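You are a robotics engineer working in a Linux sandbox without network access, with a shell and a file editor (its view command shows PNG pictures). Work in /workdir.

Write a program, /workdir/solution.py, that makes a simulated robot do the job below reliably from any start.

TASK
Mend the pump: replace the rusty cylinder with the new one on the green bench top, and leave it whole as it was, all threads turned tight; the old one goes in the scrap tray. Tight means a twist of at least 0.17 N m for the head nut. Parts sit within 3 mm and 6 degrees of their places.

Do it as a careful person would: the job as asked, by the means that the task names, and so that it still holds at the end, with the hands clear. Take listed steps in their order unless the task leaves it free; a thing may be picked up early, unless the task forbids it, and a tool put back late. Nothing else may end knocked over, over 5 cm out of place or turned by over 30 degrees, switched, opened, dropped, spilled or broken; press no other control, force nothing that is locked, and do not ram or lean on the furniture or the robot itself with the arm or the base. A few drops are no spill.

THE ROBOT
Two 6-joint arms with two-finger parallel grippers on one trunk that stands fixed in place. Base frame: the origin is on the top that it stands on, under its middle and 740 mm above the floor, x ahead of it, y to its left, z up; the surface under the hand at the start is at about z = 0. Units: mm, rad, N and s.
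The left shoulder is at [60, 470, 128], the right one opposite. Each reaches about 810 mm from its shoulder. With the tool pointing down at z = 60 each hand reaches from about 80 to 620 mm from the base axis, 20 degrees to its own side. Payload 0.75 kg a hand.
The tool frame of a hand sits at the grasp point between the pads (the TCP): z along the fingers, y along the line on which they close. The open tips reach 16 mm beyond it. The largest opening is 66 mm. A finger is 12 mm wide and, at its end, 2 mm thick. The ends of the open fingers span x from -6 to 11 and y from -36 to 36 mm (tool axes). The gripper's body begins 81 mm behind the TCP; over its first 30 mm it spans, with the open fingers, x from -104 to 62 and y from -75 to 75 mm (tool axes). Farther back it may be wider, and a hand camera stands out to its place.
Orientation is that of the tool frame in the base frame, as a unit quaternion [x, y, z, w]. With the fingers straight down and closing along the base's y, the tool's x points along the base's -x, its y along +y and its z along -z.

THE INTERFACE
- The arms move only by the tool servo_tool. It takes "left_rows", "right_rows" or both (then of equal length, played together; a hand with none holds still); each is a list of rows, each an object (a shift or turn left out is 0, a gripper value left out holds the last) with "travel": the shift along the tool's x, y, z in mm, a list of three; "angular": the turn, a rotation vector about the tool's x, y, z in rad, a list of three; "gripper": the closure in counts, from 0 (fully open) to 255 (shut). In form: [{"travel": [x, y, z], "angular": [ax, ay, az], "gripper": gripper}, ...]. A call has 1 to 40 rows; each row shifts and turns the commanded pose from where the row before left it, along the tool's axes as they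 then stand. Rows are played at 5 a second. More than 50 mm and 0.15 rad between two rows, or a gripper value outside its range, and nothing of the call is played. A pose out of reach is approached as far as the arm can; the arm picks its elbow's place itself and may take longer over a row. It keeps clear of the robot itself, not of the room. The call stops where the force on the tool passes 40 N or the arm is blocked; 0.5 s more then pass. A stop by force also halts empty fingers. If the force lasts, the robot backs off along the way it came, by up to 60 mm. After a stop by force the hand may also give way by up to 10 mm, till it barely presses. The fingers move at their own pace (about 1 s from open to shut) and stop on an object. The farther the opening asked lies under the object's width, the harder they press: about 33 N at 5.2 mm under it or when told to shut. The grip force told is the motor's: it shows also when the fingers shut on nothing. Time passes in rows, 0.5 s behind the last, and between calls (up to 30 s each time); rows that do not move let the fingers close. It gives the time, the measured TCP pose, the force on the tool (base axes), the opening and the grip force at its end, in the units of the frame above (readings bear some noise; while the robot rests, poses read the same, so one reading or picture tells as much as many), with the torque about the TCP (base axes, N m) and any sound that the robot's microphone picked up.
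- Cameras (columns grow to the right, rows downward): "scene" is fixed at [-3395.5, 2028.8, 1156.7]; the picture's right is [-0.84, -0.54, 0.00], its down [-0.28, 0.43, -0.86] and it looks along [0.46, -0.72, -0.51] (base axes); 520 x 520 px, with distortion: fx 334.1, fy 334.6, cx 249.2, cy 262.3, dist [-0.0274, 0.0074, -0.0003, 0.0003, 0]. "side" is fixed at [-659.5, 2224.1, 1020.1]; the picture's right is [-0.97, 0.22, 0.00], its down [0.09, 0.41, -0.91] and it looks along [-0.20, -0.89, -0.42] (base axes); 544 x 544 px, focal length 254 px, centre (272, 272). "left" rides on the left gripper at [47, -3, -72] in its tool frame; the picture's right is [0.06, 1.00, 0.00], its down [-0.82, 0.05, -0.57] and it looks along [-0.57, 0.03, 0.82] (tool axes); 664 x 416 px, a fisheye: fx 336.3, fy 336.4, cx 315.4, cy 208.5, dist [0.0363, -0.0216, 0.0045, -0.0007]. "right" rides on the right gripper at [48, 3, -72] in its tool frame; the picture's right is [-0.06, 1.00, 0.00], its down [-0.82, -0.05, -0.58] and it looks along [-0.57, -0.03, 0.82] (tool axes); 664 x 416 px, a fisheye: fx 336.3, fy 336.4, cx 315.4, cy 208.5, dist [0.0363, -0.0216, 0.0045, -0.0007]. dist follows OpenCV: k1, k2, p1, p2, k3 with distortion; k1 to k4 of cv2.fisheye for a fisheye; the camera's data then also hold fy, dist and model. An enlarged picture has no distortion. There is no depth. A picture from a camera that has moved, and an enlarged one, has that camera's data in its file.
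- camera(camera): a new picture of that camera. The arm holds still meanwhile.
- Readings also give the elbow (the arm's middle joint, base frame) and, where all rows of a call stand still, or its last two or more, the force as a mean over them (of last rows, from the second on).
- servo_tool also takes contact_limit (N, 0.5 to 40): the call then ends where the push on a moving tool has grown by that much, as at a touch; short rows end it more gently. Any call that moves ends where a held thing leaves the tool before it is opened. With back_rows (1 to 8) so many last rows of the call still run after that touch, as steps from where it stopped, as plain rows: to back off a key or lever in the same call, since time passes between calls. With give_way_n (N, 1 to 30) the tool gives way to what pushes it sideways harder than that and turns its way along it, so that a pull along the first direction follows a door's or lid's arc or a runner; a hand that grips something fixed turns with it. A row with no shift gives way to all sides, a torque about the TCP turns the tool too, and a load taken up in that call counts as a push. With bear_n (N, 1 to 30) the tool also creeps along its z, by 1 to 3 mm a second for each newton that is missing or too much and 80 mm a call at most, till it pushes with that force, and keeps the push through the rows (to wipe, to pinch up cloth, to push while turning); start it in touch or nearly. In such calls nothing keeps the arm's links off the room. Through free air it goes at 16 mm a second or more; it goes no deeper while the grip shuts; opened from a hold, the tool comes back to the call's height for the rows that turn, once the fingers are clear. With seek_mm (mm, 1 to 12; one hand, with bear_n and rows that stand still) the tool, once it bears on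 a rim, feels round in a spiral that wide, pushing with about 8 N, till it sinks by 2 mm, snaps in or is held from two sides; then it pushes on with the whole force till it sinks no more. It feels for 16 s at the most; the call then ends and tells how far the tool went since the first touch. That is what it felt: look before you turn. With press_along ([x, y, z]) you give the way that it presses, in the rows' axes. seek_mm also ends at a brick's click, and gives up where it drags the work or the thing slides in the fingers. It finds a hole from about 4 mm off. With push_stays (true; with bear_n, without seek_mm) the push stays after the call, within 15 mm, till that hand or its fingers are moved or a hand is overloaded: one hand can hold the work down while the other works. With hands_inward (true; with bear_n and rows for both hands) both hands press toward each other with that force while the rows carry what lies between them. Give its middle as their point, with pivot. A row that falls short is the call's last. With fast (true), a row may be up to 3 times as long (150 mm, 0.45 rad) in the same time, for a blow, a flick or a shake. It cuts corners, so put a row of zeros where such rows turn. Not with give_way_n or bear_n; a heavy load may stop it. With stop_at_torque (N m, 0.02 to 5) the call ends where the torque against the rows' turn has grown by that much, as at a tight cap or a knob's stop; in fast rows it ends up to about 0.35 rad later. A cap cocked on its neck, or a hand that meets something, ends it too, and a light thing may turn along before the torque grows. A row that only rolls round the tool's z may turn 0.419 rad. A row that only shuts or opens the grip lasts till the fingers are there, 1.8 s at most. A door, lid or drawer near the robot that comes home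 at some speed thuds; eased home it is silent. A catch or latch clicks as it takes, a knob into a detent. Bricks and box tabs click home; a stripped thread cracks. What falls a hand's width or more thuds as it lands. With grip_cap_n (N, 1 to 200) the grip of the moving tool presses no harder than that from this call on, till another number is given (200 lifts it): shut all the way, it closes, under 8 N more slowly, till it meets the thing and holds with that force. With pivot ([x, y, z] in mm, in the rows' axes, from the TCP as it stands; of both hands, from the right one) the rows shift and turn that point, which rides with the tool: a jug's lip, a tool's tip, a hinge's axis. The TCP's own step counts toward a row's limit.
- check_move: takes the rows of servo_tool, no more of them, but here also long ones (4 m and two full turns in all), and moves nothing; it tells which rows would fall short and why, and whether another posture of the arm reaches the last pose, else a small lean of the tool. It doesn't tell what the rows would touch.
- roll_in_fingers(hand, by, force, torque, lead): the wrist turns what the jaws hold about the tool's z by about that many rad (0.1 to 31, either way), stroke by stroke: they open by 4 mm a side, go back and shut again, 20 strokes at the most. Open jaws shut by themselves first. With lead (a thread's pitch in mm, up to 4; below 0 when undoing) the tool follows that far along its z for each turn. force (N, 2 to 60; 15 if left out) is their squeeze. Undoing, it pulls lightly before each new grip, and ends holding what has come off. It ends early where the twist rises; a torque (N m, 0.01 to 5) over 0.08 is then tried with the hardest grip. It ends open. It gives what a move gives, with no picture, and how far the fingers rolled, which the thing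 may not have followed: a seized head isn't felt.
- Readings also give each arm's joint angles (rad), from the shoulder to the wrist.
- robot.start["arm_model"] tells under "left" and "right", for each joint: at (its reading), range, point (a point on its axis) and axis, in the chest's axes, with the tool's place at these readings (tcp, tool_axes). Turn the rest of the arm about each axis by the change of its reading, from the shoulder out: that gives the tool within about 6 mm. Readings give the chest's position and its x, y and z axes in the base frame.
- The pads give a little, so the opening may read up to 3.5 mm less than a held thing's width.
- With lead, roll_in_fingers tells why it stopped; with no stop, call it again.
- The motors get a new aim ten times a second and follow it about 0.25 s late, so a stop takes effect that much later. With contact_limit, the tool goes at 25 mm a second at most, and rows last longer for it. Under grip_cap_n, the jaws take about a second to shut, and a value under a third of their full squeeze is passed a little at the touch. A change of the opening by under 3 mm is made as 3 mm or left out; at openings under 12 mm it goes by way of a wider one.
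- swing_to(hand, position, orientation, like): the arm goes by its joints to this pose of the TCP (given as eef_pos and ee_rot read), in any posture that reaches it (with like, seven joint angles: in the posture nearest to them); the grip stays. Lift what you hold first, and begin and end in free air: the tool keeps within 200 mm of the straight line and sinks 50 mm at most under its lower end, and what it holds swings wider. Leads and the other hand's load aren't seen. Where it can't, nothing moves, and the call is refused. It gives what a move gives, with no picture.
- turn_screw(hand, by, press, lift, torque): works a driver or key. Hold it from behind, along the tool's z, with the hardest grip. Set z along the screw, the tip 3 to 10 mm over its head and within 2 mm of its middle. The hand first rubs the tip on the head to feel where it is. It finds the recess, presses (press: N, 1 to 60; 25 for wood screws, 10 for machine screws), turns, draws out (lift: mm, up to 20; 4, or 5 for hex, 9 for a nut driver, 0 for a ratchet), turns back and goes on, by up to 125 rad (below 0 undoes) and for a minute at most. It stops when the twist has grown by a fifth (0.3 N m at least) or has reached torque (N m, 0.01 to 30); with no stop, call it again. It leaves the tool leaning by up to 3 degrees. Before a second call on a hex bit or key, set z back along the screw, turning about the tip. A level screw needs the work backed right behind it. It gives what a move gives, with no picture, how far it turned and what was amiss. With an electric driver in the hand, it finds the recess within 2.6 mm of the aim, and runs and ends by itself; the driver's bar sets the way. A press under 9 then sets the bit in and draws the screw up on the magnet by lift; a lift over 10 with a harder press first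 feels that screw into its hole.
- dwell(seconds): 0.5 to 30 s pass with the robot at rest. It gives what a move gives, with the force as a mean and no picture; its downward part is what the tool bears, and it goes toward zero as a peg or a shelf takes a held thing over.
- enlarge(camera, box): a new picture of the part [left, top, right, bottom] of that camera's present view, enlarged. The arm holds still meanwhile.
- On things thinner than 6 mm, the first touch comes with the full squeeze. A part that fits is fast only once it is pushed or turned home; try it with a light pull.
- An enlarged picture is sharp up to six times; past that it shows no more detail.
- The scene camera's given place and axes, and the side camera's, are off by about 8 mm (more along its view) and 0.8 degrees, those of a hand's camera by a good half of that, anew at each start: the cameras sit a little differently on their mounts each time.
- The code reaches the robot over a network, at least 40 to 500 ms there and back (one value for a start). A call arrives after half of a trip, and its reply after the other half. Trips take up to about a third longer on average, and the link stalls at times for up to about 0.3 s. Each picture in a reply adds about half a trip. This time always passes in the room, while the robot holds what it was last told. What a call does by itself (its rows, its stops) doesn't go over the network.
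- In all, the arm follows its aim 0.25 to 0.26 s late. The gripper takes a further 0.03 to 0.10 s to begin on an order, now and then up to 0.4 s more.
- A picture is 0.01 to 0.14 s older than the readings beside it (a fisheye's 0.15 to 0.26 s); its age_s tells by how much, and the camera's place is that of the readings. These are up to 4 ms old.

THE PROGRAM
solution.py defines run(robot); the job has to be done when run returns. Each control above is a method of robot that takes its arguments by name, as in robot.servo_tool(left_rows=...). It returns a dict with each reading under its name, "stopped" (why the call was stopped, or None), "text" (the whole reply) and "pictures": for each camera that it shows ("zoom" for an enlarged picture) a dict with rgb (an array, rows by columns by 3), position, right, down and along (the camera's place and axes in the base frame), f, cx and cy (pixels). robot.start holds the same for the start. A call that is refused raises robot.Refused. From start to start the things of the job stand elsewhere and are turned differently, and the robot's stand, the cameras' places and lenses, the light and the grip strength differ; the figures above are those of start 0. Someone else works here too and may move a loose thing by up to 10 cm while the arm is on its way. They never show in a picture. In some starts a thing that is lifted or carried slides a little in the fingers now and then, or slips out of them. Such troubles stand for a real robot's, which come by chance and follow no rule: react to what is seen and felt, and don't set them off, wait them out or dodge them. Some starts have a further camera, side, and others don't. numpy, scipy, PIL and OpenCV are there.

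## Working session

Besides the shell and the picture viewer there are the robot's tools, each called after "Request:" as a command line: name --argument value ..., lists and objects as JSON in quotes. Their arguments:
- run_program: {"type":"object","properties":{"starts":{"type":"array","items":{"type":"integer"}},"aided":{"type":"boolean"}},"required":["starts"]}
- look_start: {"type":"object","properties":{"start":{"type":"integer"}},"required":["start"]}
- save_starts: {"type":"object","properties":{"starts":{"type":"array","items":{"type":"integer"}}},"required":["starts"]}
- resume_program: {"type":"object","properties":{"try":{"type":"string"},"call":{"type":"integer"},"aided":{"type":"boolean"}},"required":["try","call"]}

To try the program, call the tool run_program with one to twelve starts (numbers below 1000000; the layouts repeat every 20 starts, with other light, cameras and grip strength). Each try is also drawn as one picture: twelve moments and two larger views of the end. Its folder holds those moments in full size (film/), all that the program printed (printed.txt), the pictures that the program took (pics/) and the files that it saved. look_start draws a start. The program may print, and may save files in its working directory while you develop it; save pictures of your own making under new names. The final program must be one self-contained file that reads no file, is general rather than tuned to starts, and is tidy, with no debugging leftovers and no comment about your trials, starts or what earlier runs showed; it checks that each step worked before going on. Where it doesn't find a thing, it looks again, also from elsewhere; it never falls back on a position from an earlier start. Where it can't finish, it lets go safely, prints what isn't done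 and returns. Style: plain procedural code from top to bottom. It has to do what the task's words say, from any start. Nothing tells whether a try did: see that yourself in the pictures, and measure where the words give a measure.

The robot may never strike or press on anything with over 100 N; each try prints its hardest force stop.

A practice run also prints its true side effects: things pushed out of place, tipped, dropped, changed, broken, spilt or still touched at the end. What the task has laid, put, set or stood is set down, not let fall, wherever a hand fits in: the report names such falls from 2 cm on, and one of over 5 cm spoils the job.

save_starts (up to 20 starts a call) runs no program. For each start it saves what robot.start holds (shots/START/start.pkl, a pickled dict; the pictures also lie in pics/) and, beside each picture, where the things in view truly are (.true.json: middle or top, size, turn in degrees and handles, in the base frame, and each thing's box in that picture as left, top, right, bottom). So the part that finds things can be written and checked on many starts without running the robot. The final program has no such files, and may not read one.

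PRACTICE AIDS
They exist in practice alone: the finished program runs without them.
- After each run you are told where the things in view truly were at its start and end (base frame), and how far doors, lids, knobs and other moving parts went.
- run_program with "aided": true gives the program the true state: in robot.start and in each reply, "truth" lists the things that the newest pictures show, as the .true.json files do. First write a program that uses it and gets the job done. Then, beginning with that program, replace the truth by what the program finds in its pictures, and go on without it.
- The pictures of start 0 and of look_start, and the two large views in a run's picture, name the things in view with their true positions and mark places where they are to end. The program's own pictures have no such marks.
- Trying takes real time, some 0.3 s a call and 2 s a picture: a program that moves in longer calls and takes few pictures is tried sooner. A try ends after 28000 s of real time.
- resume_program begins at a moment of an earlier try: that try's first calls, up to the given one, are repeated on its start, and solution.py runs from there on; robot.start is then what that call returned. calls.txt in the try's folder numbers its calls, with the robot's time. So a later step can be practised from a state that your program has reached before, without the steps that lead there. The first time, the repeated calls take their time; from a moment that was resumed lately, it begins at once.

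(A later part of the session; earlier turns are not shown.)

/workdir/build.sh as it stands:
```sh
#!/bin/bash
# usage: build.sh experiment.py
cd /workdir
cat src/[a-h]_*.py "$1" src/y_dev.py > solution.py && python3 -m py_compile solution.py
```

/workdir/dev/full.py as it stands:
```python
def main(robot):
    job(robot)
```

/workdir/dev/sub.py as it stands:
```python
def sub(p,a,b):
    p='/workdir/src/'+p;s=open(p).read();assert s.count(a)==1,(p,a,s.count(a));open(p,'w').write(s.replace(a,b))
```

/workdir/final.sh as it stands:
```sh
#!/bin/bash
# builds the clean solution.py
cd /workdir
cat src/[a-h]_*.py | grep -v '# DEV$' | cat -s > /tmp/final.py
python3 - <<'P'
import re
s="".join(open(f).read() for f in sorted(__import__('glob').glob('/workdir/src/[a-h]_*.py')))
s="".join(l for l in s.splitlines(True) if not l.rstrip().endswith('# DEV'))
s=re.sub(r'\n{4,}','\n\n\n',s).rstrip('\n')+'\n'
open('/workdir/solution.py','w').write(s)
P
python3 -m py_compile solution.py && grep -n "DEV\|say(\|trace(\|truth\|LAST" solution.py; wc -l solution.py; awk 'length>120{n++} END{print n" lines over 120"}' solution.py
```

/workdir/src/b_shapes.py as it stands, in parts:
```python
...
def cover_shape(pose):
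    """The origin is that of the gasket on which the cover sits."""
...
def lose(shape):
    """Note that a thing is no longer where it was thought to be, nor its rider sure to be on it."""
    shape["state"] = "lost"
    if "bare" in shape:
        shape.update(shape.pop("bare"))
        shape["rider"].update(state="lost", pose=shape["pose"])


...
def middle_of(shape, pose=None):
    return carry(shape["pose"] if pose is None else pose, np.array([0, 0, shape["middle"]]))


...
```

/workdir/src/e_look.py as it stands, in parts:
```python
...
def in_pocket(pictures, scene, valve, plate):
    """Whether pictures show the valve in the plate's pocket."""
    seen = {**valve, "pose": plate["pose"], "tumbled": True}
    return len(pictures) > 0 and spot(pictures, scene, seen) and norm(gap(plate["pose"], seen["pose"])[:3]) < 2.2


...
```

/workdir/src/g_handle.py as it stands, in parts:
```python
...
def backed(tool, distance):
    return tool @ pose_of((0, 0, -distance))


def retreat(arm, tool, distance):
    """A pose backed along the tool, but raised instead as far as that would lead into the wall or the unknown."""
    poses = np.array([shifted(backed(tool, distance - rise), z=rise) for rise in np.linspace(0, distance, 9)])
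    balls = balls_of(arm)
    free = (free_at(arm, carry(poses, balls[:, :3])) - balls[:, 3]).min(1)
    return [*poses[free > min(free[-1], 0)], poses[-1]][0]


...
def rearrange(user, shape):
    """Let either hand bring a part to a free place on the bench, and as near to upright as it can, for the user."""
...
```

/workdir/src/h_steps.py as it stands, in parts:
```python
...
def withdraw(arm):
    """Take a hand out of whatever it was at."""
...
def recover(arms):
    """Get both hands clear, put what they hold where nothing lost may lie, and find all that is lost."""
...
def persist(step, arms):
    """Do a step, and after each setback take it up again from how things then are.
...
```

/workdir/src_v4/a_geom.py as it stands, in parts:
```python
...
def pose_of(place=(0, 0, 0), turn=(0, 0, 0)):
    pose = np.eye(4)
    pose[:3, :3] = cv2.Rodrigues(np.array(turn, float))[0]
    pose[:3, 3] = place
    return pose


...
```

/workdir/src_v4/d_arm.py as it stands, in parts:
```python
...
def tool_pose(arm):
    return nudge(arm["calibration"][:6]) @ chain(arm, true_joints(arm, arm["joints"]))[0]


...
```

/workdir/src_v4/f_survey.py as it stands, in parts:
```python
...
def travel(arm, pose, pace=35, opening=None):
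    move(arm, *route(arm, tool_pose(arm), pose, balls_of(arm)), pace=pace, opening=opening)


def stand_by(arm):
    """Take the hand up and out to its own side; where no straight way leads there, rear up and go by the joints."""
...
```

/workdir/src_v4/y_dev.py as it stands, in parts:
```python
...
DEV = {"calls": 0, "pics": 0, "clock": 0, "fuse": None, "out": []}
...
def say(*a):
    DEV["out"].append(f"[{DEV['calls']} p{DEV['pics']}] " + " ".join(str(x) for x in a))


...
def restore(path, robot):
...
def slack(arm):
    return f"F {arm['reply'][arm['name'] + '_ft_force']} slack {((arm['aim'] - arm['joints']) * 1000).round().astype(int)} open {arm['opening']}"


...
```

```bash
cd /workdir/dev && python3 - <<'P'
from sub import sub
sub('e_look.py','[:3]) < 2.2','[:3]) < 2.5')
P
cd /workdir && ./final.sh && ./build.sh dev/full.py
```

```text
2059 solution.py
 lines over 120
```

Request:
run_program --starts '[213,214,201,121]' --aided true

```text
start 213: the program ran to its end; ended at 1377 s after 616 calls; force stops 0; side effects: none; picture: runs/054_start213/film.png
truly, at the start (base frame, mm): cylinder middle [54.0, -264.0, 25.0], turned -119.0 degrees; valve plate middle [175.0, 25.0, 154.0], turned -90.0 degrees; head gasket middle [175.0, 25.0, 160.0], turned -90.0 degrees; head cover middle [175.0, 25.0, 176.0], turned -90.0 degrees; cylinder middle [175.0, -165.0, 125.0], turned -90.0 degrees; head gasket middle [175.0, -165.0, 160.0], turned -90.0 degrees; head cover middle [175.0, -165.0, 175.0], turned -90.0 degrees; copper pipe middle [175.0, -70.0, 203.0], turned -90.0 degrees; head nut middle [136.0, 25.0, 194.0], turned -90.0 degrees; head nut middle [214.0, 25.0, 194.0], turned -90.0 degrees; head nut middle [136.0, -165.0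, 194.0], turned -90.0 degrees; head nut middle [214.0, -165.0, 194.0], turned -90.0 degrees; rusty cylinder middle [175.0, 25.0, 125.0], turned -90.0 degrees; pump scrap top [135.0, 202.0, 4.0], turned -121.0 degrees; leaflet middle [375.0, -423.0, 133.0], turned -91.0 degrees; chip shield middle [200.0, 640.0, 29.0], turned 0.0 degrees
truly, at the end (base frame, mm): cylinder middle [175.0, 26.0, 125.0], turned -120.0 degrees; valve plate middle [174.0, 25.0, 154.0], turned -90.0 degrees; head gasket middle [174.0, 25.0, 160.0], turned -90.0 degrees; head cover middle [174.0, 25.0, 175.0], turned -90.0 degrees; cylinder middle [175.0, -165.0, 125.0], turned -90.0 degrees; valve plate middle [175.0, -165.0, 154.0], turned -90.0 degrees; head gasket middle [175.0, -165.0, 160.0], turned -90.0 degrees; head cover middle [175.0, -165.0, 175.0], turned -90.0 degrees; copper pipe middle [175.0, -70.0, 203.0], turned -90.0 degrees; head nut middle [214.0, 25.0, 194.0], turned 22.0 degrees; head nut middle [136.0, -165.0, 194.0], turned -90.0 degrees; head nut middle [214.0, -165.0, 194.0], turned -90.0 degrees; rusty cylinder middle [135.0, 202.0, 29.0], turned -90.0 degrees; pump scrap top [135.0, 202.0, 4.0], turned -121.0 degrees; leaflet middle [375.0, -423.0, 133.0], turned -91.0 degrees; scrap tray middle [135.0, 202.0, 13.0], turned -121.0 degrees
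Setback: the cylinder slipped out of the fingers.
Setback: the cylinder is not where it was.
The pump is mended.

start 214: the program ran to its end; ended at 1045 s after 547 calls; force stops 0; side effects: none; picture: runs/054_start214/film.png
truly, at the start (base frame, mm): cylinder middle [70.0, -255.0, 25.0], turned 145.0 degrees; valve plate middle [125.0, 125.0, 154.0], turned -90.0 degrees; head gasket middle [125.0, 125.0, 160.0], turned -90.0 degrees; head cover middle [125.0, 125.0, 176.0], turned -90.0 degrees; cylinder middle [125.0, -65.0, 125.0], turned -90.0 degrees; valve plate middle [125.0, -65.0, 154.0], turned -90.0 degrees; head gasket middle [125.0, -65.0, 160.0], turned -90.0 degrees; head cover middle [125.0, -65.0, 175.0], turned -90.0 degrees; copper pipe middle [125.0, 30.0, 203.0], turned -90.0 degrees; head nut middle [86.0, 125.0, 194.0], turned -90.0 degrees; head nut middle [164.0, 125.0, 194.0], turned -90.0 degrees; head nut middle [86.0, -65.0, 194.0], turned -90.0 degrees; head nut middle [164.0, -65.0, 194.0], turned -90.0 degrees; rusty cylinder middle [125.0, 125.0, 125.0], turned -90.0 degrees; pump scrap top [283.0, 216.0, 4.0], turned -81.0 degrees; scrap tray middle [283.0, 216.0, 13.0], turned -81.0 degrees
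truly, at the end (base frame, mm): cylinder middle [125.0, 125.0, 125.0], turned 179.0 degrees; valve plate middle [125.0, 124.0, 154.0], turned -90.0 degrees; head gasket middle [125.0, 125.0, 160.0], turned -90.0 degrees; head cover middle [125.0, 124.0, 175.0], turned -90.0 degrees; cylinder middle [125.0, -65.0, 125.0], turned -90.0 degrees; valve plate middle [125.0, -65.0, 154.0], turned -90.0 degrees; head gasket middle [125.0, -65.0, 160.0], turned -90.0 degrees; head cover middle [125.0, -65.0, 175.0], turned -90.0 degrees; copper pipe middle [124.0, 29.0, 203.0], turned -90.0 degrees; head nut middle [86.0, 125.0, 194.0], turned -20.0 degrees; head nut middle [164.0, 125.0, 194.0], turned 50.0 degrees; head nut middle [86.0, -65.0, 194.0], turned -90.0 degrees; head nut middle [164.0, -65.0, 194.0], turned -90.0 degrees; rusty cylinder middle [281.0, 215.0, 29.0], turned -90.0 degrees; pump scrap top [283.0, 216.0, 4.0], turned -81.0 degrees; leaflet middle [330.0, -208.0, 133.0], turned -94.0 degrees
The pump is mended.

start 201: the program ran to its end; ended at 1198 s after 578 calls; force stops 0; side effects: none; picture: runs/054_start201/film.png
truly, at the start (base frame, mm): cylinder middle [179.0, -219.0, 25.0], turned 48.0 degrees; valve plate middle [125.0, 125.0, 154.0], turned -90.0 degrees; head gasket middle [125.0, 125.0, 160.0], turned -90.0 degrees; head cover middle [125.0, 125.0, 176.0], turned -90.0 degrees; cylinder middle [125.0, -65.0, 125.0], turned -90.0 degrees; valve plate middle [125.0, -65.0, 154.0], turned -90.0 degrees; head gasket middle [125.0, -65.0, 160.0], turned -90.0 degrees; head cover middle [125.0, -65.0, 175.0], turned -90.0 degrees; copper pipe middle [125.0, 30.0, 203.0], turned -90.0 degrees; head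 nut middle [164.0, 125.0, 194.0], turned -90.0 degrees; rusty cylinder middle [125.0, 125.0, 125.0], turned -90.0 degrees; pump scrap top [213.0, 317.0, 4.0], turned -95.0 degrees; leaflet middle [339.0, -265.0, 133.0], turned -90.0 degrees; scrap tray middle [213.0, 317.0, 13.0], turned -95.0 degrees
truly, at the end (base frame, mm): cylinder middle [125.0, 125.0, 125.0], turned 34.0 degrees; valve plate middle [125.0, 124.0, 154.0], turned -90.0 degrees; head gasket middle [125.0, 125.0, 160.0], turned -90.0 degrees; head cover middle [125.0, 125.0, 175.0], turned -90.0 degrees; cylinder middle [125.0, -65.0, 125.0], turned -90.0 degrees; valve plate middle [125.0, -65.0, 154.0], turned -90.0 degrees; head gasket middle [125.0, -65.0, 160.0], turned -90.0 degrees; head cover middle [125.0, -65.0, 175.0], turned -90.0 degrees; copper pipe middle [125.0, 30.0, 203.0], turned -90.0 degrees; head nut middle [86.0, 125.0, 194.0], turned 2.0 degrees; head nut middle [164.0, 125.0, 194.0], turned 56.0 degrees; head nut middle [86.0, -65.0, 194.0], turned -90.0 degrees; head nut middle [164.0, -65.0, 194.0], turned -90.0 degrees; rusty cylinder middle [215.0, 316.0, 29.0], turned -90.0 degrees; pump scrap top [213.0, 317.0, 4.0], turned -95.0 degrees; leaflet middle [339.0, -265.0, 133.0], turned -90.0 degrees
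The pump is mended.

start 121: the program ran to its end; ended at 1044 s after 554 calls; force stops 0; side effects: none; picture: runs/054_start121/film.png
truly, at the start (base frame, mm): cylinder middle [179.0, -219.0, 25.0], turned 48.0 degrees; valve plate middle [125.0, 125.0, 154.0], turned -90.0 degrees; head gasket middle [125.0, 125.0, 160.0], turned -90.0 degrees; head cover middle [125.0, 125.0, 176.0], turned -90.0 degrees; head cover middle [125.0, -65.0, 175.0], turned -90.0 degrees; head nut middle [164.0, 125.0, 194.0], turned -90.0 degrees; rusty cylinder middle [125.0, 125.0, 125.0], turned -90.0 degrees; pump scrap top [213.0, 317.0, 4.0], turned -95.0 degrees; leaflet middle [339.0, -265.0, 133.0], turned -90.0 degrees; scrap tray middle [213.0, 317.0, 13.0], turned -95.0 degrees
truly, at the end (base frame, mm): cylinder middle [125.0, 126.0, 125.0], turned 37.0 degrees; valve plate middle [126.0, 124.0, 154.0], turned -90.0 degrees; head gasket middle [124.0, 124.0, 160.0], turned -90.0 degrees; head cover middle [125.0, 124.0, 175.0], turned -90.0 degrees; cylinder middle [125.0, -65.0, 125.0], turned -90.0 degrees; valve plate middle [125.0, -65.0, 154.0], turned -90.0 degrees; head gasket middle [125.0, -65.0, 160.0], turned -90.0 degrees; head cover middle [125.0, -65.0, 175.0], turned -90.0 degrees; copper pipe middle [126.0, 30.0, 203.0], turned -90.0 degrees; head nut middle [86.0, 125.0, 194.0], turned 3.0 degrees; head nut middle [164.0, 125.0, 194.0], turned 122.0 degrees; head nut middle [86.0, -65.0, 194.0], turned -90.0 degrees; head nut middle [164.0, -65.0, 194.0], turned -90.0 degrees; rusty cylinder middle [213.0, 315.0, 29.0], turned -90.0 degrees; pump scrap top [213.0, 317.0, 4.0], turned -95.0 degrees; leaflet middle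 [339.0, -265.0, 133.0], turned -90.0 degrees
Setback: the pipe does not sit right.
The pump is mended.
```

```bash
cd /workdir && grep -n -B22 -A22 "SETBACK" runs/054_start121/dev.txt | cut -c1-190; grep -n "CHECKPOINT" runs/054_start21[34]/dev.txt runs/054_start201/dev.txt | cut -c1-90; cat dev/stress.py
```

```text
172-[471 p97]    spot left 0.82 46 nut [-0.8  0.7  1.8] [-0. -0. -0.] at [-38.5  95.7 185.1]
173-[473 p98]    spot left 0.89 50 nut [-0.2 -0.2 -0.3] [ 0. -0.  0.] at [-38.7  95.6 184.8]
174-[478 p98] close in nut [ 1.   0.2 -0.9] [ 0.1 -0.2 -0.2]
175-[485 p98] tighten [ 0.07  0.02  0.06  0.03  0.05  0.04  0.05  0.08 -0.    0.04  0.03  0.04  0.    0.06  0.04  0.04  0.09  0.08  0.15  0.22  0.18  0.05  0.19  0.38  0.52] 23.0
176-[491 p100]    spot left 0.89 100 nut [0.3 0.2 0.2] [-0. -0. -0.] at [-38.7  95.2 184.2]
177-[491 p100] CHECKPOINT fit_nuts
178-[494 p101]    spot right 0.97 74 pipe [-3.3  0.   0.4] [-0.2  0.  -0. ] at [  0.5 -95.6 208.9]
179-[496 p102]    spot right 0.94 75 pipe [3.8 0.1 0.4] [ 0.   0.1 -0.1] at [  4.2 -95.5 209.3]
180-[501 p102] close in pipe [-0.4  0.4  0.7] [0.  0.1 0.1]
181-[502 p102] grab pipe 8.6
182-[505 p103]    grip right 0.93 53 pipe [-0.6 -0.1 -0.5] [-0.4  0.9  0.1] at [  4.4 -95.4 256.4] 1.1
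183-[505 p103]    truth copper pipe [ -1 -95 236] -180/0
184-[512 p105]    grip left 0.66 172 pipe [ 5.3  0.5 -2.6] [ 0.8 -0.6 -0.4] at [ -0.1  -4.1 256.3] 1.2
185-[512 p105]    truth copper pipe [  0  -3 235] -90/1
186-[516 p107]    grip left 0.66 155 pipe [-1.4 -0.2  1. ] [0.4 0.  0.2] at [ -1.7   1.9 238.4] 0.4
187-[516 p107]    truth copper pipe [ -1   1 218] -90/1
188-[519 p107]   above [ 0.3 -0.2 -2. ] [-0.4 -0.  -0. ]
189-[520 p107]    press [ 1.5  0.5 -1.2] [ 0.  -0.2  0.1] F [0.0, 2.0, 0.8] slack [ 2 -2  3  2  0  5] open 8.6
190-[523 p109]    grip left 0.71 145 pipe [-0.1  0.4 -0.4] [-1.5 -0.2  0.2] at [  1.3   0.3 232.2] 1.4
191-[523 p109]    truth copper pipe [  1   0 211] -90/1
192-[524 p109]    press [-0.   0.8  1.7] [ 1.9 -0.1  0.2] F [0.6, 7.0, 10.4] slack [ 1 18 13 -4  2  5] open 8.6
193-[530 p111]    spot left 0.65 154 pipe [-0.9  3.1 -1.2] [-0.2 -0.   0.1] at [ -0.7   2.9 222.8]
194:[530 p111] SETBACK fit_pipe the pipe does not sit right
195-[530 p111] CHECKPOINT call530
196-[544 p115]   guess pipe 4 0.63 0.44 [  1.  -0. 224.] 0
197-[553 p118] closely pipe 3 0.77 0.49 [  1.  -0. 224.] 1
198-[553 p118]    truth copper pipe [  1   0 203] -90/0
199-[553 p118]    found left 
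200-[554 p118] CHECKPOINT fit_pipe
runs/054_start213/dev.txt:8:[36 p16] CHECKPOINT take_stock
runs/054_start213/dev.txt:17:[58 p21] CHECKPOINT park_pipe
runs/054_start213/dev.txt:60:[177 p43] CHECKPOINT strip_head
runs/054_start213/dev.txt:70:[199 p49] CHECKPOINT scrap_cylinder
runs/054_start213/dev.txt:84:[216 p52] CHECKPOINT call216
runs/054_start213/dev.txt:97:[248 p60] CHECKPOINT call248
runs/054_start213/dev.txt:129:[308 p76] CHECKPOINT fit_cylinder
runs/054_start213/dev.txt:172:[367 p90] CHECKPOINT build_head
runs/054_start213/dev.txt:223:[577 p118] CHECKPOINT fit_nuts
runs/054_start213/dev.txt:240:[614 p129] CHECKPOINT fit_pipe
runs/054_start214/dev.txt:6:[36 p16] CHECKPOINT take_stock
runs/054_start214/dev.txt:16:[58 p21] CHECKPOINT park_pipe
runs/054_start214/dev.txt:55:[175 p43] CHECKPOINT strip_head
runs/054_start214/dev.txt:68:[196 p49] CHECKPOINT scrap_cylinder
runs/054_start214/dev.txt:93:[232 p58] CHECKPOINT fit_cylinder
runs/054_start214/dev.txt:133:[290 p72] CHECKPOINT build_head
runs/054_start214/dev.txt:183:[508 p100] CHECKPOINT fit_nuts
runs/054_start214/dev.txt:200:[545 p111] CHECKPOINT fit_pipe
runs/054_start201/dev.txt:7:[36 p16] CHECKPOINT take_stock
runs/054_start201/dev.txt:17:[59 p21] CHECKPOINT park_pipe
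runs/054_start201/dev.txt:56:[181 p43] CHECKPOINT strip_head
runs/054_start201/dev.txt:66:[202 p49] CHECKPOINT scrap_cylinder
runs/054_start201/dev.txt:90:[238 p58] CHECKPOINT fit_cylinder
runs/054_start201/dev.txt:128:[293 p72] CHECKPOINT build_head
runs/054_start201/dev.txt:178:[505 p100] CHECKPOINT fit_nuts
runs/054_start201/dev.txt:211:[576 p123] CHECKPOINT fit_pipe
RATE = 0.35
def arm_stress(robot, arms):
    global lift_off
    rng = np.random.default_rng(int(abs(robot.start["left_eef_pos"][0]) * 10 + abs(robot.start["right_eef_pos"][1]) * 1000))
    plain, seen = lift_off, set()
    def lift_off(arm):
        key = (DEV["step"], id(arm["load"]))
        DEV["fuse"] = None
        if key not in seen and arm["load"]["kind"] not in ("valve", "cover") and rng.random() < RATE:
            DEV["fuse"] = rng.uniform(45, 220)
        seen.add(key)
        plain(arm)


def main(robot):
    global persist
    plain = persist
    def persist(step, arms):
        DEV["step"] = step.__name__
        plain(step, arms)
    arm_stress(robot, None)
    job(robot)
```

```bash
cd /workdir && cat > dev/t213.py <<'P'
def main(robot):
    global lift_off
    which, fuse = {"213": ("213", 45), "214": ("214", 120), "201": ("201", 70)}[WHICH]
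    arms = DEV["arms"] = restore(f"/workdir/runs/054_start{which}/ck_fit_cylinder.pkl", robot)
    DEV["arm"] = arms[0]
    for arm in arms:
        stand_by(arm)
    left = arms[0]
    scene = left["scene"]
    for side in (-1, 1):
        fresh = cover_shape(np.eye(4))
        scene["cover", side]["solids"] = fresh["solids"]
        scene["gasket", side]["solids"] = scene["gasket", side]["bare"]["solids"] + fresh["solids"]
    if which == "213":
        turn = Rotation.from_quat([-0.027, 0.938, 0.066, -0.338]).as_rotvec()
        hold = pose_of(np.array([285, 286, 60]) - (175, -70, 0), turn)
        say("wall", left["bench"]["wall"], "plain", backed(hold, 80)[:3, 3], "retreat", retreat(left, hold, 80)[:3, 3])
        travel(left, retreat(left, hold, 80), 25, 40)
        say("at", tool_pose(left)[:3, 3], slack(left), "next", retreat(left, tool_pose(left), 50)[:3, 3])
        withdraw(left)
        say("after", tool_pose(left)[:3, 3], slack(left), left["stops"])
    plain, once = lift_off, []
    def lift_off(arm):
        if arm["load"]["kind"] == "plate" and not once:
            once.append(1)
            DEV["fuse"] = fuse
        plain(arm)
    persist(build_head, arms)
    for arm in arms:
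        stand_by(arm)
    print("done")
P
(echo 'WHICH="213"'; cat dev/t213.py) > /tmp/t.py && ./build.sh /tmp/t.py
```

```text
(no output)
```

Request:
resume_program --try "054_start213" --call 308 --aided true

```text
start 213: the program ran to its end; ended at 1017 s after 108 calls; force stops 0; side effects: none; picture: runs/055_start213/film.png
truly, at the start (base frame, mm): cylinder middle [54.0, -264.0, 25.0], turned -119.0 degrees; valve plate middle [175.0, 25.0, 154.0], turned -90.0 degrees; head gasket middle [175.0, 25.0, 160.0], turned -90.0 degrees; head cover middle [175.0, 25.0, 176.0], turned -90.0 degrees; cylinder middle [175.0, -165.0, 125.0], turned -90.0 degrees; head gasket middle [175.0, -165.0, 160.0], turned -90.0 degrees; head cover middle [175.0, -165.0, 175.0], turned -90.0 degrees; copper pipe middle [175.0, -70.0, 203.0], turned -90.0 degrees; head nut middle [136.0, 25.0, 194.0], turned -90.0 degrees; head nut middle [214.0, 25.0, 194.0], turned -90.0 degrees; head nut middle [136.0, -165.0, 194.0], turned -90.0 degrees; head nut middle [214.0, -165.0, 194.0], turned -90.0 degrees; rusty cylinder middle [175.0, 25.0, 125.0], turned -90.0 degrees; pump scrap top [135.0, 202.0, 4.0], turned -121.0 degrees; leaflet middle [375.0, -423.0, 133.0], turned -91.0 degrees; chip shield middle [200.0, 640.0, 29.0], turned 0.0 degrees
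truly, at the end (base frame, mm): cylinder middle [175.0, 26.0, 125.0], turned -120.0 degrees; valve plate middle [175.0, 25.0, 154.0], turned -90.0 degrees; head gasket middle [174.0, 26.0, 160.0], turned -90.0 degrees; head cover middle [174.0, 26.0, 176.0], turned -90.0 degrees; cylinder middle [175.0, -165.0, 125.0], turned -90.0 degrees; valve plate middle [175.0, -165.0, 154.0], turned -90.0 degrees; head gasket middle [175.0, -165.0, 160.0], turned -90.0 degrees; head cover middle [175.0, -165.0, 175.0], turned -90.0 degrees; copper pipe middle [174.0, -165.0, 189.0], turned -180.0 degrees; head nut middle [331.0, 90.0, 10.0], turned -177.0 degrees; head nut middle [136.0, -165.0, 194.0], turned -90.0 degrees; head nut middle [214.0, -165.0, 194.0], turned -90.0 degrees; rusty cylinder middle [135.0, 202.0, 29.0], turned -90.0 degrees; pump scrap top [135.0, 202.0, 4.0], turned -121.0 degrees; leaflet middle [375.0, -423.0, 133.0], turned -91.0 degrees; scrap tray middle [135.0, 202.0, 13.0], turned -121.0 degrees
Setback: the plate slipped out of the fingers.
done
```

```bash
cd /workdir && d=$(ls -d runs/055*); grep -v "grip \|press \|above " $d/dev.txt | cut -c1-200 | head -60; (echo 'WHICH="214"'; cat dev/t213.py) > /tmp/t.py && ./build.sh /tmp/t.py
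```

```text
[1 p0] wall 320.0 plain [161.05 347.55 121.01] retreat [129.15 352.83 132.88]
[2 p0] at [130.63 352.86 132.19] F [0.0, -0.1, -0.5] slack [ 0 -1  0  0  0  0] open 39.6 next [130.63 352.86 182.19]
[5 p0] after [ 49.24 417.39 323.64] F [-1.2, 0.6, 0.0] slack [0 2 0 0 0 0] open 53.6 0
[8 p1]    locate left 0.00 0 [0. 0. 0.] [0. 0. 0.]
[8 p1]    spot left 0.85 103 plate [0.3 0.1 0.2] [-0.   0.   0.1] at [156.5  53.6   1. ]
[8 p1]    spot left 0.90 65 valve [ 0.2  0.3 -0.9] [0. 0. 0.] at [156.7  54.    0.2]
[10 p2]    locate left 0.00 0 [0. 0. 0.] [0. 0. 0.]
[10 p2]    spot left 0.87 109 plate [-0.5  0.3 -0.4] [-0.1  0.  -0. ] at [156.   53.9   0.7]
[10 p2]    spot left 0.76 55 valve [ 0.3  0.2 -0.6] [ 0.  0. -0.] at [156.3  54.1   0.1]
[15 p2] close in plate [-0.7  0.8 -2.2] [ 0.3  0.  -0.4]
[16 p2] grab plate 55.4
[18 p2]   ! servo_tool DEV DROP: the held thing left the tool []
[18 p2] SETBACK build_head the plate slipped out of the fingers
[18 p2] CHECKPOINT call18
[31 p6]   guess plate 4 0.78 0.54 [154.  56.   5.] 0
[40 p9] closely plate 3 0.76 0.50 [154.  56.   5.] 0
[40 p9]    truth valve plate [154  56   4] -90/0; outlet valve [154  56  11] -90/0
[40 p9]    found right 
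[49 p12]    spot right 0.72 155 valve [-0.4  0.5 -0.5] [-0. -0. -0.] at [153.7  56.6  -0.5]
[53 p13]    locate left 0.00 0 [0. 0. 0.] [0. 0. 0.]
[53 p13]    spot left 0.75 89 plate [0.3 0.6 0.8] [-0.1 -0.2 -0.2] at [154.5  56.6   0.8]
[53 p13]    spot left 0.88 63 valve [ 0.   0.3 -1. ] [-0.  0.  0.] at [154.5  56.9  -0.2]
[55 p14]    locate left 0.00 0 [0. 0. 0.] [0. 0. 0.]
[55 p14]    spot left 0.77 95 plate [ 0.1 -0.2  0.4] [-0.2 -0.2  0. ] at [154.5  56.4   1.1]
[55 p14]    spot left 0.72 52 valve [ 0.4  0.2 -1.1] [ 0.  0. -0.] at [154.9  56.6   0. ]
[60 p14] close in plate [-0.1  1.6 -2.3] [0.2 0.  0.1]
[61 p14] grab plate 55.4
[64 p15]    locate left 0.00 0 [0. 0. 0.] [0. 0. 0.]
[64 p15]    truth valve plate [153  59  29] -90/1; outlet valve [153  59  36] -90/1
[67 p16]    truth valve plate [  0  96 219] -90/0; outlet valve [ -1  96 226] -90/0
[69 p17]    truth valve plate [ -1  96 201] -90/0; outlet valve [ -1  96 208] -90/0
[74 p18]    truth valve plate [ -1  95 191] -90/0; outlet valve [ -1  95 198] -90/0
[79 p19]    spot left 0.93 100 plate [-0.3 -0.5  0.3] [-0.1 -0.1 -0. ] at [ -0.3  94.5 150.3]
[79 p19]    spot left 0.78 56 valve [-0.1  0.2 -1. ] [0. 0. 0.] at [ -0.5  94.7 149.4]
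[79 p19]    truth valve plate [  0  95 154] -90/0; outlet valve [ -1  95 161] -90/0
[82 p20]    spot left 0.93 169 gasket [-0.4  0.4 -0. ] [ 0.   0.1 -0. ] at [109.2 355.4   0.7]
[84 p21]    locate left 0.00 0 [0. 0. 0.] [0. 0. 0.]
[84 p21]    spot left 0.94 168 gasket [-0.  -0.1 -0.3] [ 0.  -0.2  0. ] at [109.2 355.2   0.4]
[88 p21] close in gasket [0.2 0.1 0.7] [0.  0.2 0. ]
[89 p21] grab gasket 57.8
[92 p22]    locate left 0.00 0 [0. 0. 0.] [0. 0. 0.]
[92 p22]    truth head gasket [110 356  31] -90/0; head cover [110 356  47] -90/0
[95 p23]    truth head gasket [  0  94 211] -90/1; head cover [  0  94 226] -90/1
[97 p24]    truth head gasket [ -1  94 197] -90/0; head cover [ -1  95 213] -90/0
[102 p25]    truth head gasket [  0  95 189] -90/0; head cover [ -1  95 205] -90/0
[107 p26]    spot left 0.88 149 gasket [-0.6  0.6 -0.3] [-0.  -0.  -0.2] at [ -0.6  95.6 157.7]
[107 p26]    truth head gasket [ -1  96 160] -90/0; head cover [ -1  96 176] -90/0
```

Request:
resume_program --try "054_start214" --call 232 --aided true

```text
start 214: the program ran to its end; ended at 730 s after 105 calls; force stops 0; side effects: none; picture: runs/056_start214/film.png
truly, at the start (base frame, mm): cylinder middle [70.0, -255.0, 25.0], turned 145.0 degrees; valve plate middle [125.0, 125.0, 154.0], turned -90.0 degrees; head gasket middle [125.0, 125.0, 160.0], turned -90.0 degrees; head cover middle [125.0, 125.0, 176.0], turned -90.0 degrees; cylinder middle [125.0, -65.0, 125.0], turned -90.0 degrees; valve plate middle [125.0, -65.0, 154.0], turned -90.0 degrees; head gasket middle [125.0, -65.0, 160.0], turned -90.0 degrees; head cover middle [125.0, -65.0, 175.0], turned -90.0 degrees; copper pipe middle [125.0, 30.0, 203.0], turned -90.0 degrees; head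 nut middle [86.0, 125.0, 194.0], turned -90.0 degrees; head nut middle [164.0, 125.0, 194.0], turned -90.0 degrees; head nut middle [86.0, -65.0, 194.0], turned -90.0 degrees; head nut middle [164.0, -65.0, 194.0], turned -90.0 degrees; rusty cylinder middle [125.0, 125.0, 125.0], turned -90.0 degrees; pump scrap top [283.0, 216.0, 4.0], turned -81.0 degrees; scrap tray middle [283.0, 216.0, 13.0], turned -81.0 degrees
truly, at the end (base frame, mm): cylinder middle [125.0, 125.0, 125.0], turned 179.0 degrees; valve plate middle [125.0, 124.0, 154.0], turned -90.0 degrees; head gasket middle [126.0, 124.0, 160.0], turned -90.0 degrees; head cover middle [126.0, 124.0, 176.0], turned -90.0 degrees; cylinder middle [125.0, -65.0, 125.0], turned -90.0 degrees; valve plate middle [125.0, -65.0, 154.0], turned -90.0 degrees; head gasket middle [125.0, -65.0, 160.0], turned -90.0 degrees; head cover middle [125.0, -65.0, 175.0], turned -90.0 degrees; copper pipe middle [126.0, -66.0, 189.0], turned 179.0 degrees; head nut middle [-17.0, 159.0, 10.0], turned 32.0 degrees; head nut middle [314.0, 102.0, 10.0], turned -54.0 degrees; head nut middle [86.0, -65.0, 194.0], turned -90.0 degrees; head nut middle [164.0, -65.0, 194.0], turned -90.0 degrees; rusty cylinder middle [281.0, 215.0, 29.0], turned -90.0 degrees; pump scrap top [283.0, 216.0, 4.0], turned -81.0 degrees; leaflet middle [330.0, -208.0, 133.0], turned -94.0 degrees
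Setback: the plate slipped out of the fingers.
done
```

```bash
cd /workdir && d=$(ls -d runs/056*); grep -v "grip \|press \|above " $d/dev.txt | cut -c1-200 | head -70; (echo 'WHICH="201"'; cat dev/t213.py) > /tmp/t.py && ./build.sh /tmp/t.py
```

```text
[4 p1]    spot left 1.00 114 plate [-0.  -0.7  0.2] [-0. -0. -0.] at [-169.5  234.6    0.2]
[4 p1]    spot left 0.92 66 valve [ 0.1  0.1 -0.2] [0. 0. 0.] at [-169.4  234.6   -0. ]
[6 p2]    spot left 1.00 120 plate [-0.1  0.2 -0.2] [ 0.  -0.1  0.1] at [-169.6  234.8   -0. ]
[6 p2]    spot left 0.88 63 valve [ 0.1  0.  -0.1] [ 0. -0.  0.] at [-169.5  234.8   -0.1]
[10 p2] close in plate [ 0.3  1.  -0.6] [ 0.2 -0.1 -0.2]
[11 p2] grab plate 55.5
[14 p3]    truth valve plate [-169  237   34] -90/0; outlet valve [-169  237   41] -90/0
[15 p3]   ! servo_tool DEV DROP: the held thing left the tool []
[15 p3] SETBACK build_head the plate slipped out of the fingers
[15 p3] CHECKPOINT call15
[28 p7]   guess plate 4 0.81 0.54 [-170.  235.    5.] 0
[37 p10]    locate left 0.00 0 [0. 0. 0.] [0. 0. 0.]
[37 p10] closely plate 3 0.78 0.49 [-170.  234.    5.] 1
[37 p10]    truth valve plate [-170  235    4] -90/0; outlet valve [-170  235   11] -90/0
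[37 p10]    found left 
[40 p11]    locate left 0.00 0 [0. 0. 0.] [0. 0. 0.]
[46 p13]    spot left 0.72 151 valve [0.3 0.8 0.5] [-0. -0.  0.] at [-169.7  234.8    0.5]
[50 p14]    spot left 1.00 111 plate [-0.3  0.9  0.2] [-0.1 -0.1  0.1] at [-170.3  235.     0.2]
[50 p14]    spot left 0.86 62 valve [ 0.1  0.1 -0.1] [0. 0. 0.] at [-170.2  235.1    0. ]
[52 p15]    spot left 0.98 122 plate [ 0.1 -0.8  0.6] [-0. -0.  0.] at [-170.2  234.2    0.8]
[52 p15]    spot left 0.92 66 valve [ 0.1  0.1 -0.1] [ 0. -0.  0.] at [-170.   234.2    0.7]
[57 p15] close in plate [ 0.7  0.8 -1.4] [ 0.4 -0.   0. ]
[58 p15] grab plate 55.5
[61 p16]    truth valve plate [-170  235   34] -90/0; outlet valve [-170  235   41] -90/0
[64 p17]    truth valve plate [  1  93 215] -90/0; outlet valve [  2  93 222] -90/0
[66 p18]    truth valve plate [ -1  95 200] -90/1; outlet valve [ -1  95 207] -90/1
[70 p19]    truth valve plate [ -1  95 192] -90/0; outlet valve [ -1  95 199] -90/0
[75 p20]    spot left 0.98 107 plate [-0.2 -0.6  0.1] [0.1 0.1 0.2] at [ -0.2  94.4 150.1]
[75 p20]    spot left 0.90 65 valve [ 0.1 -0.2 -0.2] [-0.  0. -0.] at [ -0.1  94.2 150. ]
[75 p20]    truth valve plate [  0  94 154] -90/0; outlet valve [  0  94 161] -90/0
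[78 p21]    spot left 0.99 176 gasket [-0.5  0.4 -0.3] [ 0.   0.1 -0.2] at [117.3 325.3   0.2]
[80 p22]    locate left 0.00 0 [0. 0. 0.] [0. 0. 0.]
[80 p22]    spot left 0.97 176 gasket [-0.5 -0.1 -0.5] [0.1 0.  0.1] at [116.8 325.2  -0.2]
[85 p22] close in gasket [-0.1  0.5  0.9] [-0.1  0.  -0.2]
[86 p22] grab gasket 57.8
[89 p23]    locate left 0.00 0 [0. 0. 0.] [0. 0. 0.]
[89 p23]    truth head gasket [119 327  33] -90/0; head cover [119 327  48] -90/0
[92 p24]    truth head gasket [  1  94 212] -90/0; head cover [  1  94 228] -90/0
[94 p25]    truth head gasket [  2  94 199] -90/0; head cover [  2  94 215] -90/0
[99 p26]    truth head gasket [  0  95 191] -90/0; head cover [  0  95 207] -90/0
[104 p27]    spot left 0.90 153 gasket [ 1.  -0.6 -0.4] [-0.  -0.1 -0.3] at [  1.   94.4 157.6]
[104 p27]    truth head gasket [  1  94 160] -90/0; head cover [  1  94 176] -90/0
```

```bash
cd /workdir && sed -i 's/"201": ("201", 70)/"201": ("201", 290)/' dev/t213.py && (echo 'WHICH="201"'; cat dev/t213.py) > /tmp/t.py && ./build.sh /tmp/t.py
```

```text
(no output)
```

Request:
resume_program --try "054_start201" --call 238 --aided true

```text
start 201: the program ran to its end; ended at 797 s after 98 calls; force stops 0; side effects: none; picture: runs/057_start201/film.png
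truly, at the start (base frame, mm): cylinder middle [179.0, -219.0, 25.0], turned 48.0 degrees; valve plate middle [125.0, 125.0, 154.0], turned -90.0 degrees; head gasket middle [125.0, 125.0, 160.0], turned -90.0 degrees; head cover middle [125.0, 125.0, 176.0], turned -90.0 degrees; cylinder middle [125.0, -65.0, 125.0], turned -90.0 degrees; valve plate middle [125.0, -65.0, 154.0], turned -90.0 degrees; head gasket middle [125.0, -65.0, 160.0], turned -90.0 degrees; head cover middle [125.0, -65.0, 175.0], turned -90.0 degrees; copper pipe middle [125.0, 30.0, 203.0], turned -90.0 degrees; head nut middle [164.0, 125.0, 194.0], turned -90.0 degrees; rusty cylinder middle [125.0, 125.0, 125.0], turned -90.0 degrees; pump scrap top [213.0, 317.0, 4.0], turned -95.0 degrees; leaflet middle [339.0, -265.0, 133.0], turned -90.0 degrees; scrap tray middle [213.0, 317.0, 13.0], turned -95.0 degrees
truly, at the end (base frame, mm): cylinder middle [125.0, 125.0, 125.0], turned 34.0 degrees; valve plate middle [125.0, 124.0, 154.0], turned -90.0 degrees; head gasket middle [124.0, 125.0, 160.0], turned -90.0 degrees; head cover middle [124.0, 125.0, 176.0], turned -90.0 degrees; cylinder middle [125.0, -65.0, 125.0], turned -90.0 degrees; valve plate middle [125.0, -65.0, 154.0], turned -90.0 degrees; head gasket middle [125.0, -65.0, 160.0], turned -90.0 degrees; head cover middle [125.0, -65.0, 175.0], turned -90.0 degrees; copper pipe middle [125.0, -65.0, 189.0], turned -180.0 degrees; head nut middle [310.0, 189.0, 10.0], turned 122.0 degrees; head nut middle [86.0, -65.0, 194.0], turned -90.0 degrees; head nut middle [164.0, -65.0, 194.0], turned -90.0 degrees; rusty cylinder middle [215.0, 316.0, 29.0], turned -90.0 degrees; pump scrap top [213.0, 317.0, 4.0], turned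 -95.0 degrees; leaflet middle [339.0, -265.0, 133.0], turned -90.0 degrees; scrap tray middle [213.0, 317.0, 13.0], turned -95.0 degrees
Setback: the plate slipped out of the fingers.
done
```

```bash
cd /workdir && d=$(ls -d runs/057*); grep -v "grip \|press \|above \|locate" $d/dev.txt | cut -c1-170 | sed -n 7,70p
```

```text
[12 p3]    truth valve plate [140  -7  32] -30/0; outlet valve [140  -7  39] -30/0
[13 p3]   ! servo_tool DEV DROP: the held thing left the tool ['heard: thud']
[13 p3] SETBACK build_head the plate slipped out of the fingers
[13 p3] CHECKPOINT call13
[26 p7]   guess plate 4 0.88 0.60 [125.   4.   4.] 1
[35 p10] closely plate 3 0.86 0.59 [125.   4.   4.] 0
[35 p10]    truth valve plate [126   4   4] -38/0; outlet valve [125   4  11] -39/0
[35 p10]    found left 
[44 p13]    spot left 0.81 174 valve [-0.5  0.2  0.1] [ 0. -0. -0.] at [125.    4.4   0.1]
[48 p14]    spot left 0.92 111 plate [-0.8  0.5  0.2] [ 0.  -0.2 -0.2] at [124.7   4.7   0.2]
[48 p14]    spot left 0.97 70 valve [-0.3  0.2 -0.4] [ 0.  0. -0.] at [124.5   4.9  -0.2]
[50 p15]    spot left 0.94 116 plate [ 0.8 -0.4 -0.3] [-0.  -0.2  0.1] at [125.5   4.3  -0.1]
[50 p15]    spot left 0.83 60 valve [-0.3  0.1 -0. ] [0. 0. 0.] at [125.2   4.4  -0.1]
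[52 p15] close in plate [ 0.3 -0.5  0. ] [-0.2 -0.   0.2]
[53 p15] grab plate 55.6
[56 p16]    truth valve plate [126   5  29] -38/1; outlet valve [125   5  36] -39/1
[59 p17]    truth valve plate [ -1  94 217] -90/0; outlet valve [ -1  95 224] -92/0
[61 p18]    truth valve plate [  0  95 202] -90/1; outlet valve [  0  95 209] -91/1
[66 p19]    truth valve plate [  0  95 192] -90/1; outlet valve [  0  95 199] -91/1
[71 p20]    spot left 0.98 109 plate [ 0.1 -0.7 -0. ] [-0.2 -0.1  0. ] at [  0.1  94.3 150. ]
[71 p20]    spot left 0.92 66 valve [ 0.   0.3 -0.5] [ 0.  0. -0.] at [  0.1  94.6 149.5]
[71 p20]    truth valve plate [  0  94 154] -90/0; outlet valve [  0  95 161] -91/0
[74 p21]    spot left 0.89 168 gasket [-0.8 -0.   0.9] [-0.   0.  -0.1] at [-176.4  159.3    0.4]
[76 p22]    spot left 0.93 168 gasket [-0.3 -0.3  0.2] [-0. -0. -0.] at [-176.7  158.9    0.6]
[78 p22] close in gasket [1.3 0.9 0.3] [ 0.2 -0.3  0.1]
[79 p22] grab gasket 57.8
[82 p23]    truth head gasket [-175  160   32] -60/0; head cover [-175  160   48] -60/0
[85 p24]    truth head gasket [  1  94 214] -90/0; head cover [  1  94 230] -90/0
[87 p25]    truth head gasket [  0  94 202] -90/0; head cover [  0  94 218] -90/0
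[92 p26]    truth head gasket [ -1  94 189] -90/0; head cover [ -1  94 205] -90/0
[97 p27]    spot left 0.90 159 gasket [-0.5 -0.1 -0.2] [-0.  -0.1  0.1] at [ -0.5  94.9 157.8]
[97 p27]    truth head gasket [ -1  95 160] -90/0; head cover [ -1  95 176] -90/0
```

```bash
cd /workdir && cat > dev/t213b.py <<'P'
def main(robot):
    arms = DEV["arms"] = restore("/workdir/runs/054_start213/ck_fit_cylinder.pkl", robot)
    DEV["arm"] = left = arms[0]
    for arm in arms:
        stand_by(arm)
    scene = left["scene"]
    for side in (-1, 1):
        fresh = cover_shape(np.eye(4))
        scene["cover", side]["solids"] = fresh["solids"]
        scene["gasket", side]["solids"] = scene["gasket", side]["bare"]["solids"] + fresh["solids"]
    plate, valve = scene["plate", 1], scene["valve", 1]
    lose(plate)
    plate["state"] = valve["state"] = "loose"
    rearrange(left, valve)
    say("valve put at", middle_of(valve))
    valve.update(state="lost", pose=plate["pose"])
    recover(arms)
    say("valve found at", middle_of(valve), valve["state"])
    persist(build_head, arms)
    for arm in arms:
        stand_by(arm)
    print("done")
P
./build.sh dev/t213b.py
```

```text
(no output)
```

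Request:
resume_program --try "054_start213" --call 308 --aided true

```text
start 213: the program ran to its end; ended at 1084 s after 144 calls; force stops 0; side effects: none; picture: runs/058_start213/film.png
truly, at the start (base frame, mm): cylinder middle [54.0, -264.0, 25.0], turned -119.0 degrees; valve plate middle [175.0, 25.0, 154.0], turned -90.0 degrees; head gasket middle [175.0, 25.0, 160.0], turned -90.0 degrees; head cover middle [175.0, 25.0, 176.0], turned -90.0 degrees; cylinder middle [175.0, -165.0, 125.0], turned -90.0 degrees; head gasket middle [175.0, -165.0, 160.0], turned -90.0 degrees; head cover middle [175.0, -165.0, 175.0], turned -90.0 degrees; copper pipe middle [175.0, -70.0, 203.0], turned -90.0 degrees; head nut middle [136.0, 25.0, 194.0], turned -90.0 degrees; head nut middle [214.0, 25.0, 194.0], turned -90.0 degrees; head nut middle [136.0, -165.0, 194.0], turned -90.0 degrees; head nut middle [214.0, -165.0, 194.0], turned -90.0 degrees; rusty cylinder middle [175.0, 25.0, 125.0], turned -90.0 degrees; pump scrap top [135.0, 202.0, 4.0], turned -121.0 degrees; leaflet middle [375.0, -423.0, 133.0], turned -91.0 degrees; chip shield middle [200.0, 640.0, 29.0], turned 0.0 degrees
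truly, at the end (base frame, mm): cylinder middle [175.0, 26.0, 125.0], turned -120.0 degrees; valve plate middle [176.0, 24.0, 154.0], turned -90.0 degrees; head gasket middle [176.0, 25.0, 160.0], turned -90.0 degrees; head cover middle [176.0, 25.0, 176.0], turned -90.0 degrees; cylinder middle [175.0, -165.0, 125.0], turned -90.0 degrees; valve plate middle [175.0, -165.0, 154.0], turned -90.0 degrees; head gasket middle [175.0, -165.0, 160.0], turned -90.0 degrees; head cover middle [175.0, -165.0, 175.0], turned -90.0 degrees; copper pipe middle [174.0, -165.0, 189.0], turned -180.0 degrees; head nut middle [331.0, 90.0, 10.0], turned -177.0 degrees; head nut middle [136.0, -165.0, 194.0], turned -90.0 degrees; head nut middle [214.0, -165.0, 194.0], turned -90.0 degrees; rusty cylinder middle [135.0, 202.0, 29.0], turned -90.0 degrees; pump scrap top [135.0, 202.0, 4.0], turned -121.0 degrees; leaflet middle [375.0, -423.0, 133.0], turned -91.0 degrees; scrap tray middle [135.0, 202.0, 13.0], turned -121.0 degrees
done
```

```bash
cd /workdir && d=$(ls -d runs/058*); grep -v "grip \|press \|above \|locate" $d/dev.txt | cut -c1-170 | head -50
```

```text
[3 p0] set right valve left width 17.5 pick 0.0 set 0.0 tilt 0.0 to 0.0 [170. 115.  -4.] fails 0.0
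[5 p1]    spot left 1.00 24 valve [-0.1 -0.2 -0.9] [-0.  0. -0.] at [156.1  53.3  -0.1]
[7 p2]    spot left 1.00 24 valve [ 0.1  0.7 -1.4] [-0.  0. -0.] at [156.2  54.   -1.4]
[12 p2] close in valve [-0.2  0.4  0.5] [0.2 0.1 0. ]
[13 p2] grab valve 16.5
[16 p3]    truth outlet valve [155  55  36] -90/1
[18 p4]    truth outlet valve [169 112  47] -75/0
[25 p5]    spot left 1.00 24 valve [-0.9 -1.4 -0.9] [-0. -0. -0.] at [170.9 113.6  -6.6]
[26 p5] valve put at [170.84 113.68   4.41]
[35 p8]    spot right 0.41 88 valve [0. 0. 0.] [0. 0. 0.] at [156.2  53.5   0.9]
[47 p12]   guess valve 4 0.74 0.66 [171. 113.   8.] 1
[57 p15] closely valve 3 0.68 0.59 [171. 114.   9.] 0
[57 p15]    truth outlet valve [171 113   7] -75/0
[57 p15]    found left 
[58 p15] valve found at [171.34 113.81   7.  ] loose
[61 p16]    spot left 0.81 74 plate [-1.7  0.1  0. ] [ 0. -0. -0.] at [154.5  53.6   0.9]
[63 p17]    spot left 0.83 80 plate [ 0.3  0.5 -0.8] [ 0.  -0.   0.1] at [154.8  54.1   0.1]
[68 p17] close in plate [-0.1 -0.2 -0.4] [-0.  -0.  -0.1]
[69 p17] grab plate 55.4
[72 p18]    truth valve plate [155  54  28] -90/0; outlet valve [171 113   7] -75/0
[75 p19]    truth valve plate [ -2  97 217] -90/0; outlet valve [171 113   7] -75/0
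[77 p20]    truth valve plate [  1  95 204] -90/0; outlet valve [171 113   7] -75/0
[82 p21]    truth valve plate [ -1  94 190] -90/1; outlet valve [171 113   7] -75/0
[88 p22]    spot left 0.94 79 plate [ 0.6 -0.6  0.6] [-0.   0.1  0.2] at [  0.6  94.4 150.6]
[88 p22]    truth valve plate [  1  94 154] -90/0; outlet valve [171 113   7] -75/0
[91 p23]    spot left 1.00 24 valve [-0.2 -0.9 -0.8] [0. 0. 0.] at [171.2 112.9  -4.8]
[93 p24]    spot left 1.00 24 valve [ 0.2 -0.4 -0.6] [0. 0. 0.] at [171.4 112.5  -5.4]
[98 p24] close in valve [ 0.2 -0.4 -0.5] [-0.1  0.1  0.1]
[99 p24] grab valve 16.5
[102 p25]    truth outlet valve [170 113  37] -75/0
[105 p26]    truth outlet valve [ -1  96 184] -45/0
[107 p27]    truth outlet valve [  0  95 172] -45/0
[112 p28]    truth outlet valve [  0  94 163] -45/0
[117 p29]    spot left 1.00 24 valve [ 0.6 -0.4 -0.8] [0. 0. 0.] at [  0.6  94.6 149.2]
[117 p29]    truth outlet valve [  0  95 161] -45/0
[120 p30]    spot left 0.95 168 gasket [-0.2 -0.1  0.1] [ 0.   0.1 -0. ] at [109.5 354.8   0.8]
[122 p31]    spot left 0.94 167 gasket [-0.5 -0.  -0.8] [ 0.  -0.1 -0. ] at [108.9 354.8   0. ]
[124 p31] close in gasket [ 0.6 -0.6  1.1] [-0.1  0.  -0.2]
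[125 p31] grab gasket 57.8
[128 p32]    truth head gasket [109 355  31] -90/0; head cover [109 355  47] -90/0
[131 p33]    truth head gasket [  0  93 212] -90/0; head cover [  0  93 227] -90/0
[133 p34]    truth head gasket [  0  94 199] -90/0; head cover [  0  94 214] -90/0
[138 p35]    truth head gasket [  0  96 190] -90/0; head cover [  0  96 205] -90/0
[143 p36]    spot left 0.87 152 gasket [ 0.8  0.3 -0.4] [-0.  -0.1 -0.1] at [  0.8  95.3 157.6]
[143 p36]    truth head gasket [  1  95 160] -90/0; head cover [  1  95 176] -90/0
```

```bash
cd /workdir && ./final.sh && diff solution_clean_v1.py solution.py; cp solution.py solution_clean_v2.py
```

```text
2059 solution.py
 lines over 120
207c207
<     solids = [block((-50, 50), (-28, 28), (4, 26)), post(0, 0, 9.5, (26, 31))]
---
>     solids = [block((-50, 50), (-28, 28), (4, 26)), post(0, 0, 9.5, (15, 31))]
850a851,856
> def in_pocket(pictures, scene, valve, plate):
>     """Whether pictures show the valve in the plate's pocket."""
>     seen = {**valve, "pose": plate["pose"], "tumbled": True}
>     return len(pictures) > 0 and spot(pictures, scene, seen) and norm(gap(plate["pose"], seen["pose"])[:3]) < 2.5
> 
> 
856c862
<         there = spot(pictures, arm["scene"], {**shape["rider"], "pose": shape["pose"], "tumbled": True})
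---
>         there = in_pocket(pictures, arm["scene"], shape["rider"], shape)
1309a1316,1323
> def retreat(arm, tool, distance):
>     """A pose backed along the tool, but raised instead as far as that would lead into the wall or the unknown."""
>     poses = np.array([shifted(backed(tool, distance - rise), z=rise) for rise in np.linspace(0, distance, 9)])
>     balls = balls_of(arm)
>     free = (free_at(arm, carry(poses, balls[:, :3])) - balls[:, 3]).min(1)
>     return [*poses[free > min(free[-1], 0)], poses[-1]][0]
> 
> 
1321c1335
<     return [*route(arm, tool_pose(arm), backed(tool, 80), hand_balls(66)), tool]
---
>     return [*route(arm, tool_pose(arm), retreat(arm, tool, 80), hand_balls(66)), tool]
1328c1342
<         travel(arm, backed(shape["pose"] @ hold, distance), pace, ajar(width))
---
>         travel(arm, retreat(arm, shape["pose"] @ hold, distance), pace, ajar(width))
1356c1370
<         move(arm, backed(shifted(tool, z=6), 24 + 100 * (1 + tool[2, 2])), pace=6)
---
>         move(arm, retreat(arm, shifted(tool, z=6), 24 + 100 * (1 + tool[2, 2])), pace=6)
1914c1928
<             follow(arm, joint_path(arm, [backed(tool, 50)], 12) or [arm["joints"]] * 2)
---
>             follow(arm, joint_path(arm, [retreat(arm, tool, 50)], 12) or [arm["joints"]] * 2)
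1937,1938c1951,1956
<     if shape["kind"] == "gasket" and seated(mate):
<         shape.update(pose=mate["pose"], state="loose", tumbled=False)
---
>     if shape["kind"] == "valve":
>         with_mate = in_pocket(look_around(arms, middle_of(shape, mate["pose"]), (230, 300), 3), scene, shape, mate)
>     else:
>         with_mate = shape["kind"] == "gasket" and seated(mate)
>     if with_mate:
>         shape.update(pose=mate["pose"], state="loose", tumbled=mate["tumbled"])
```

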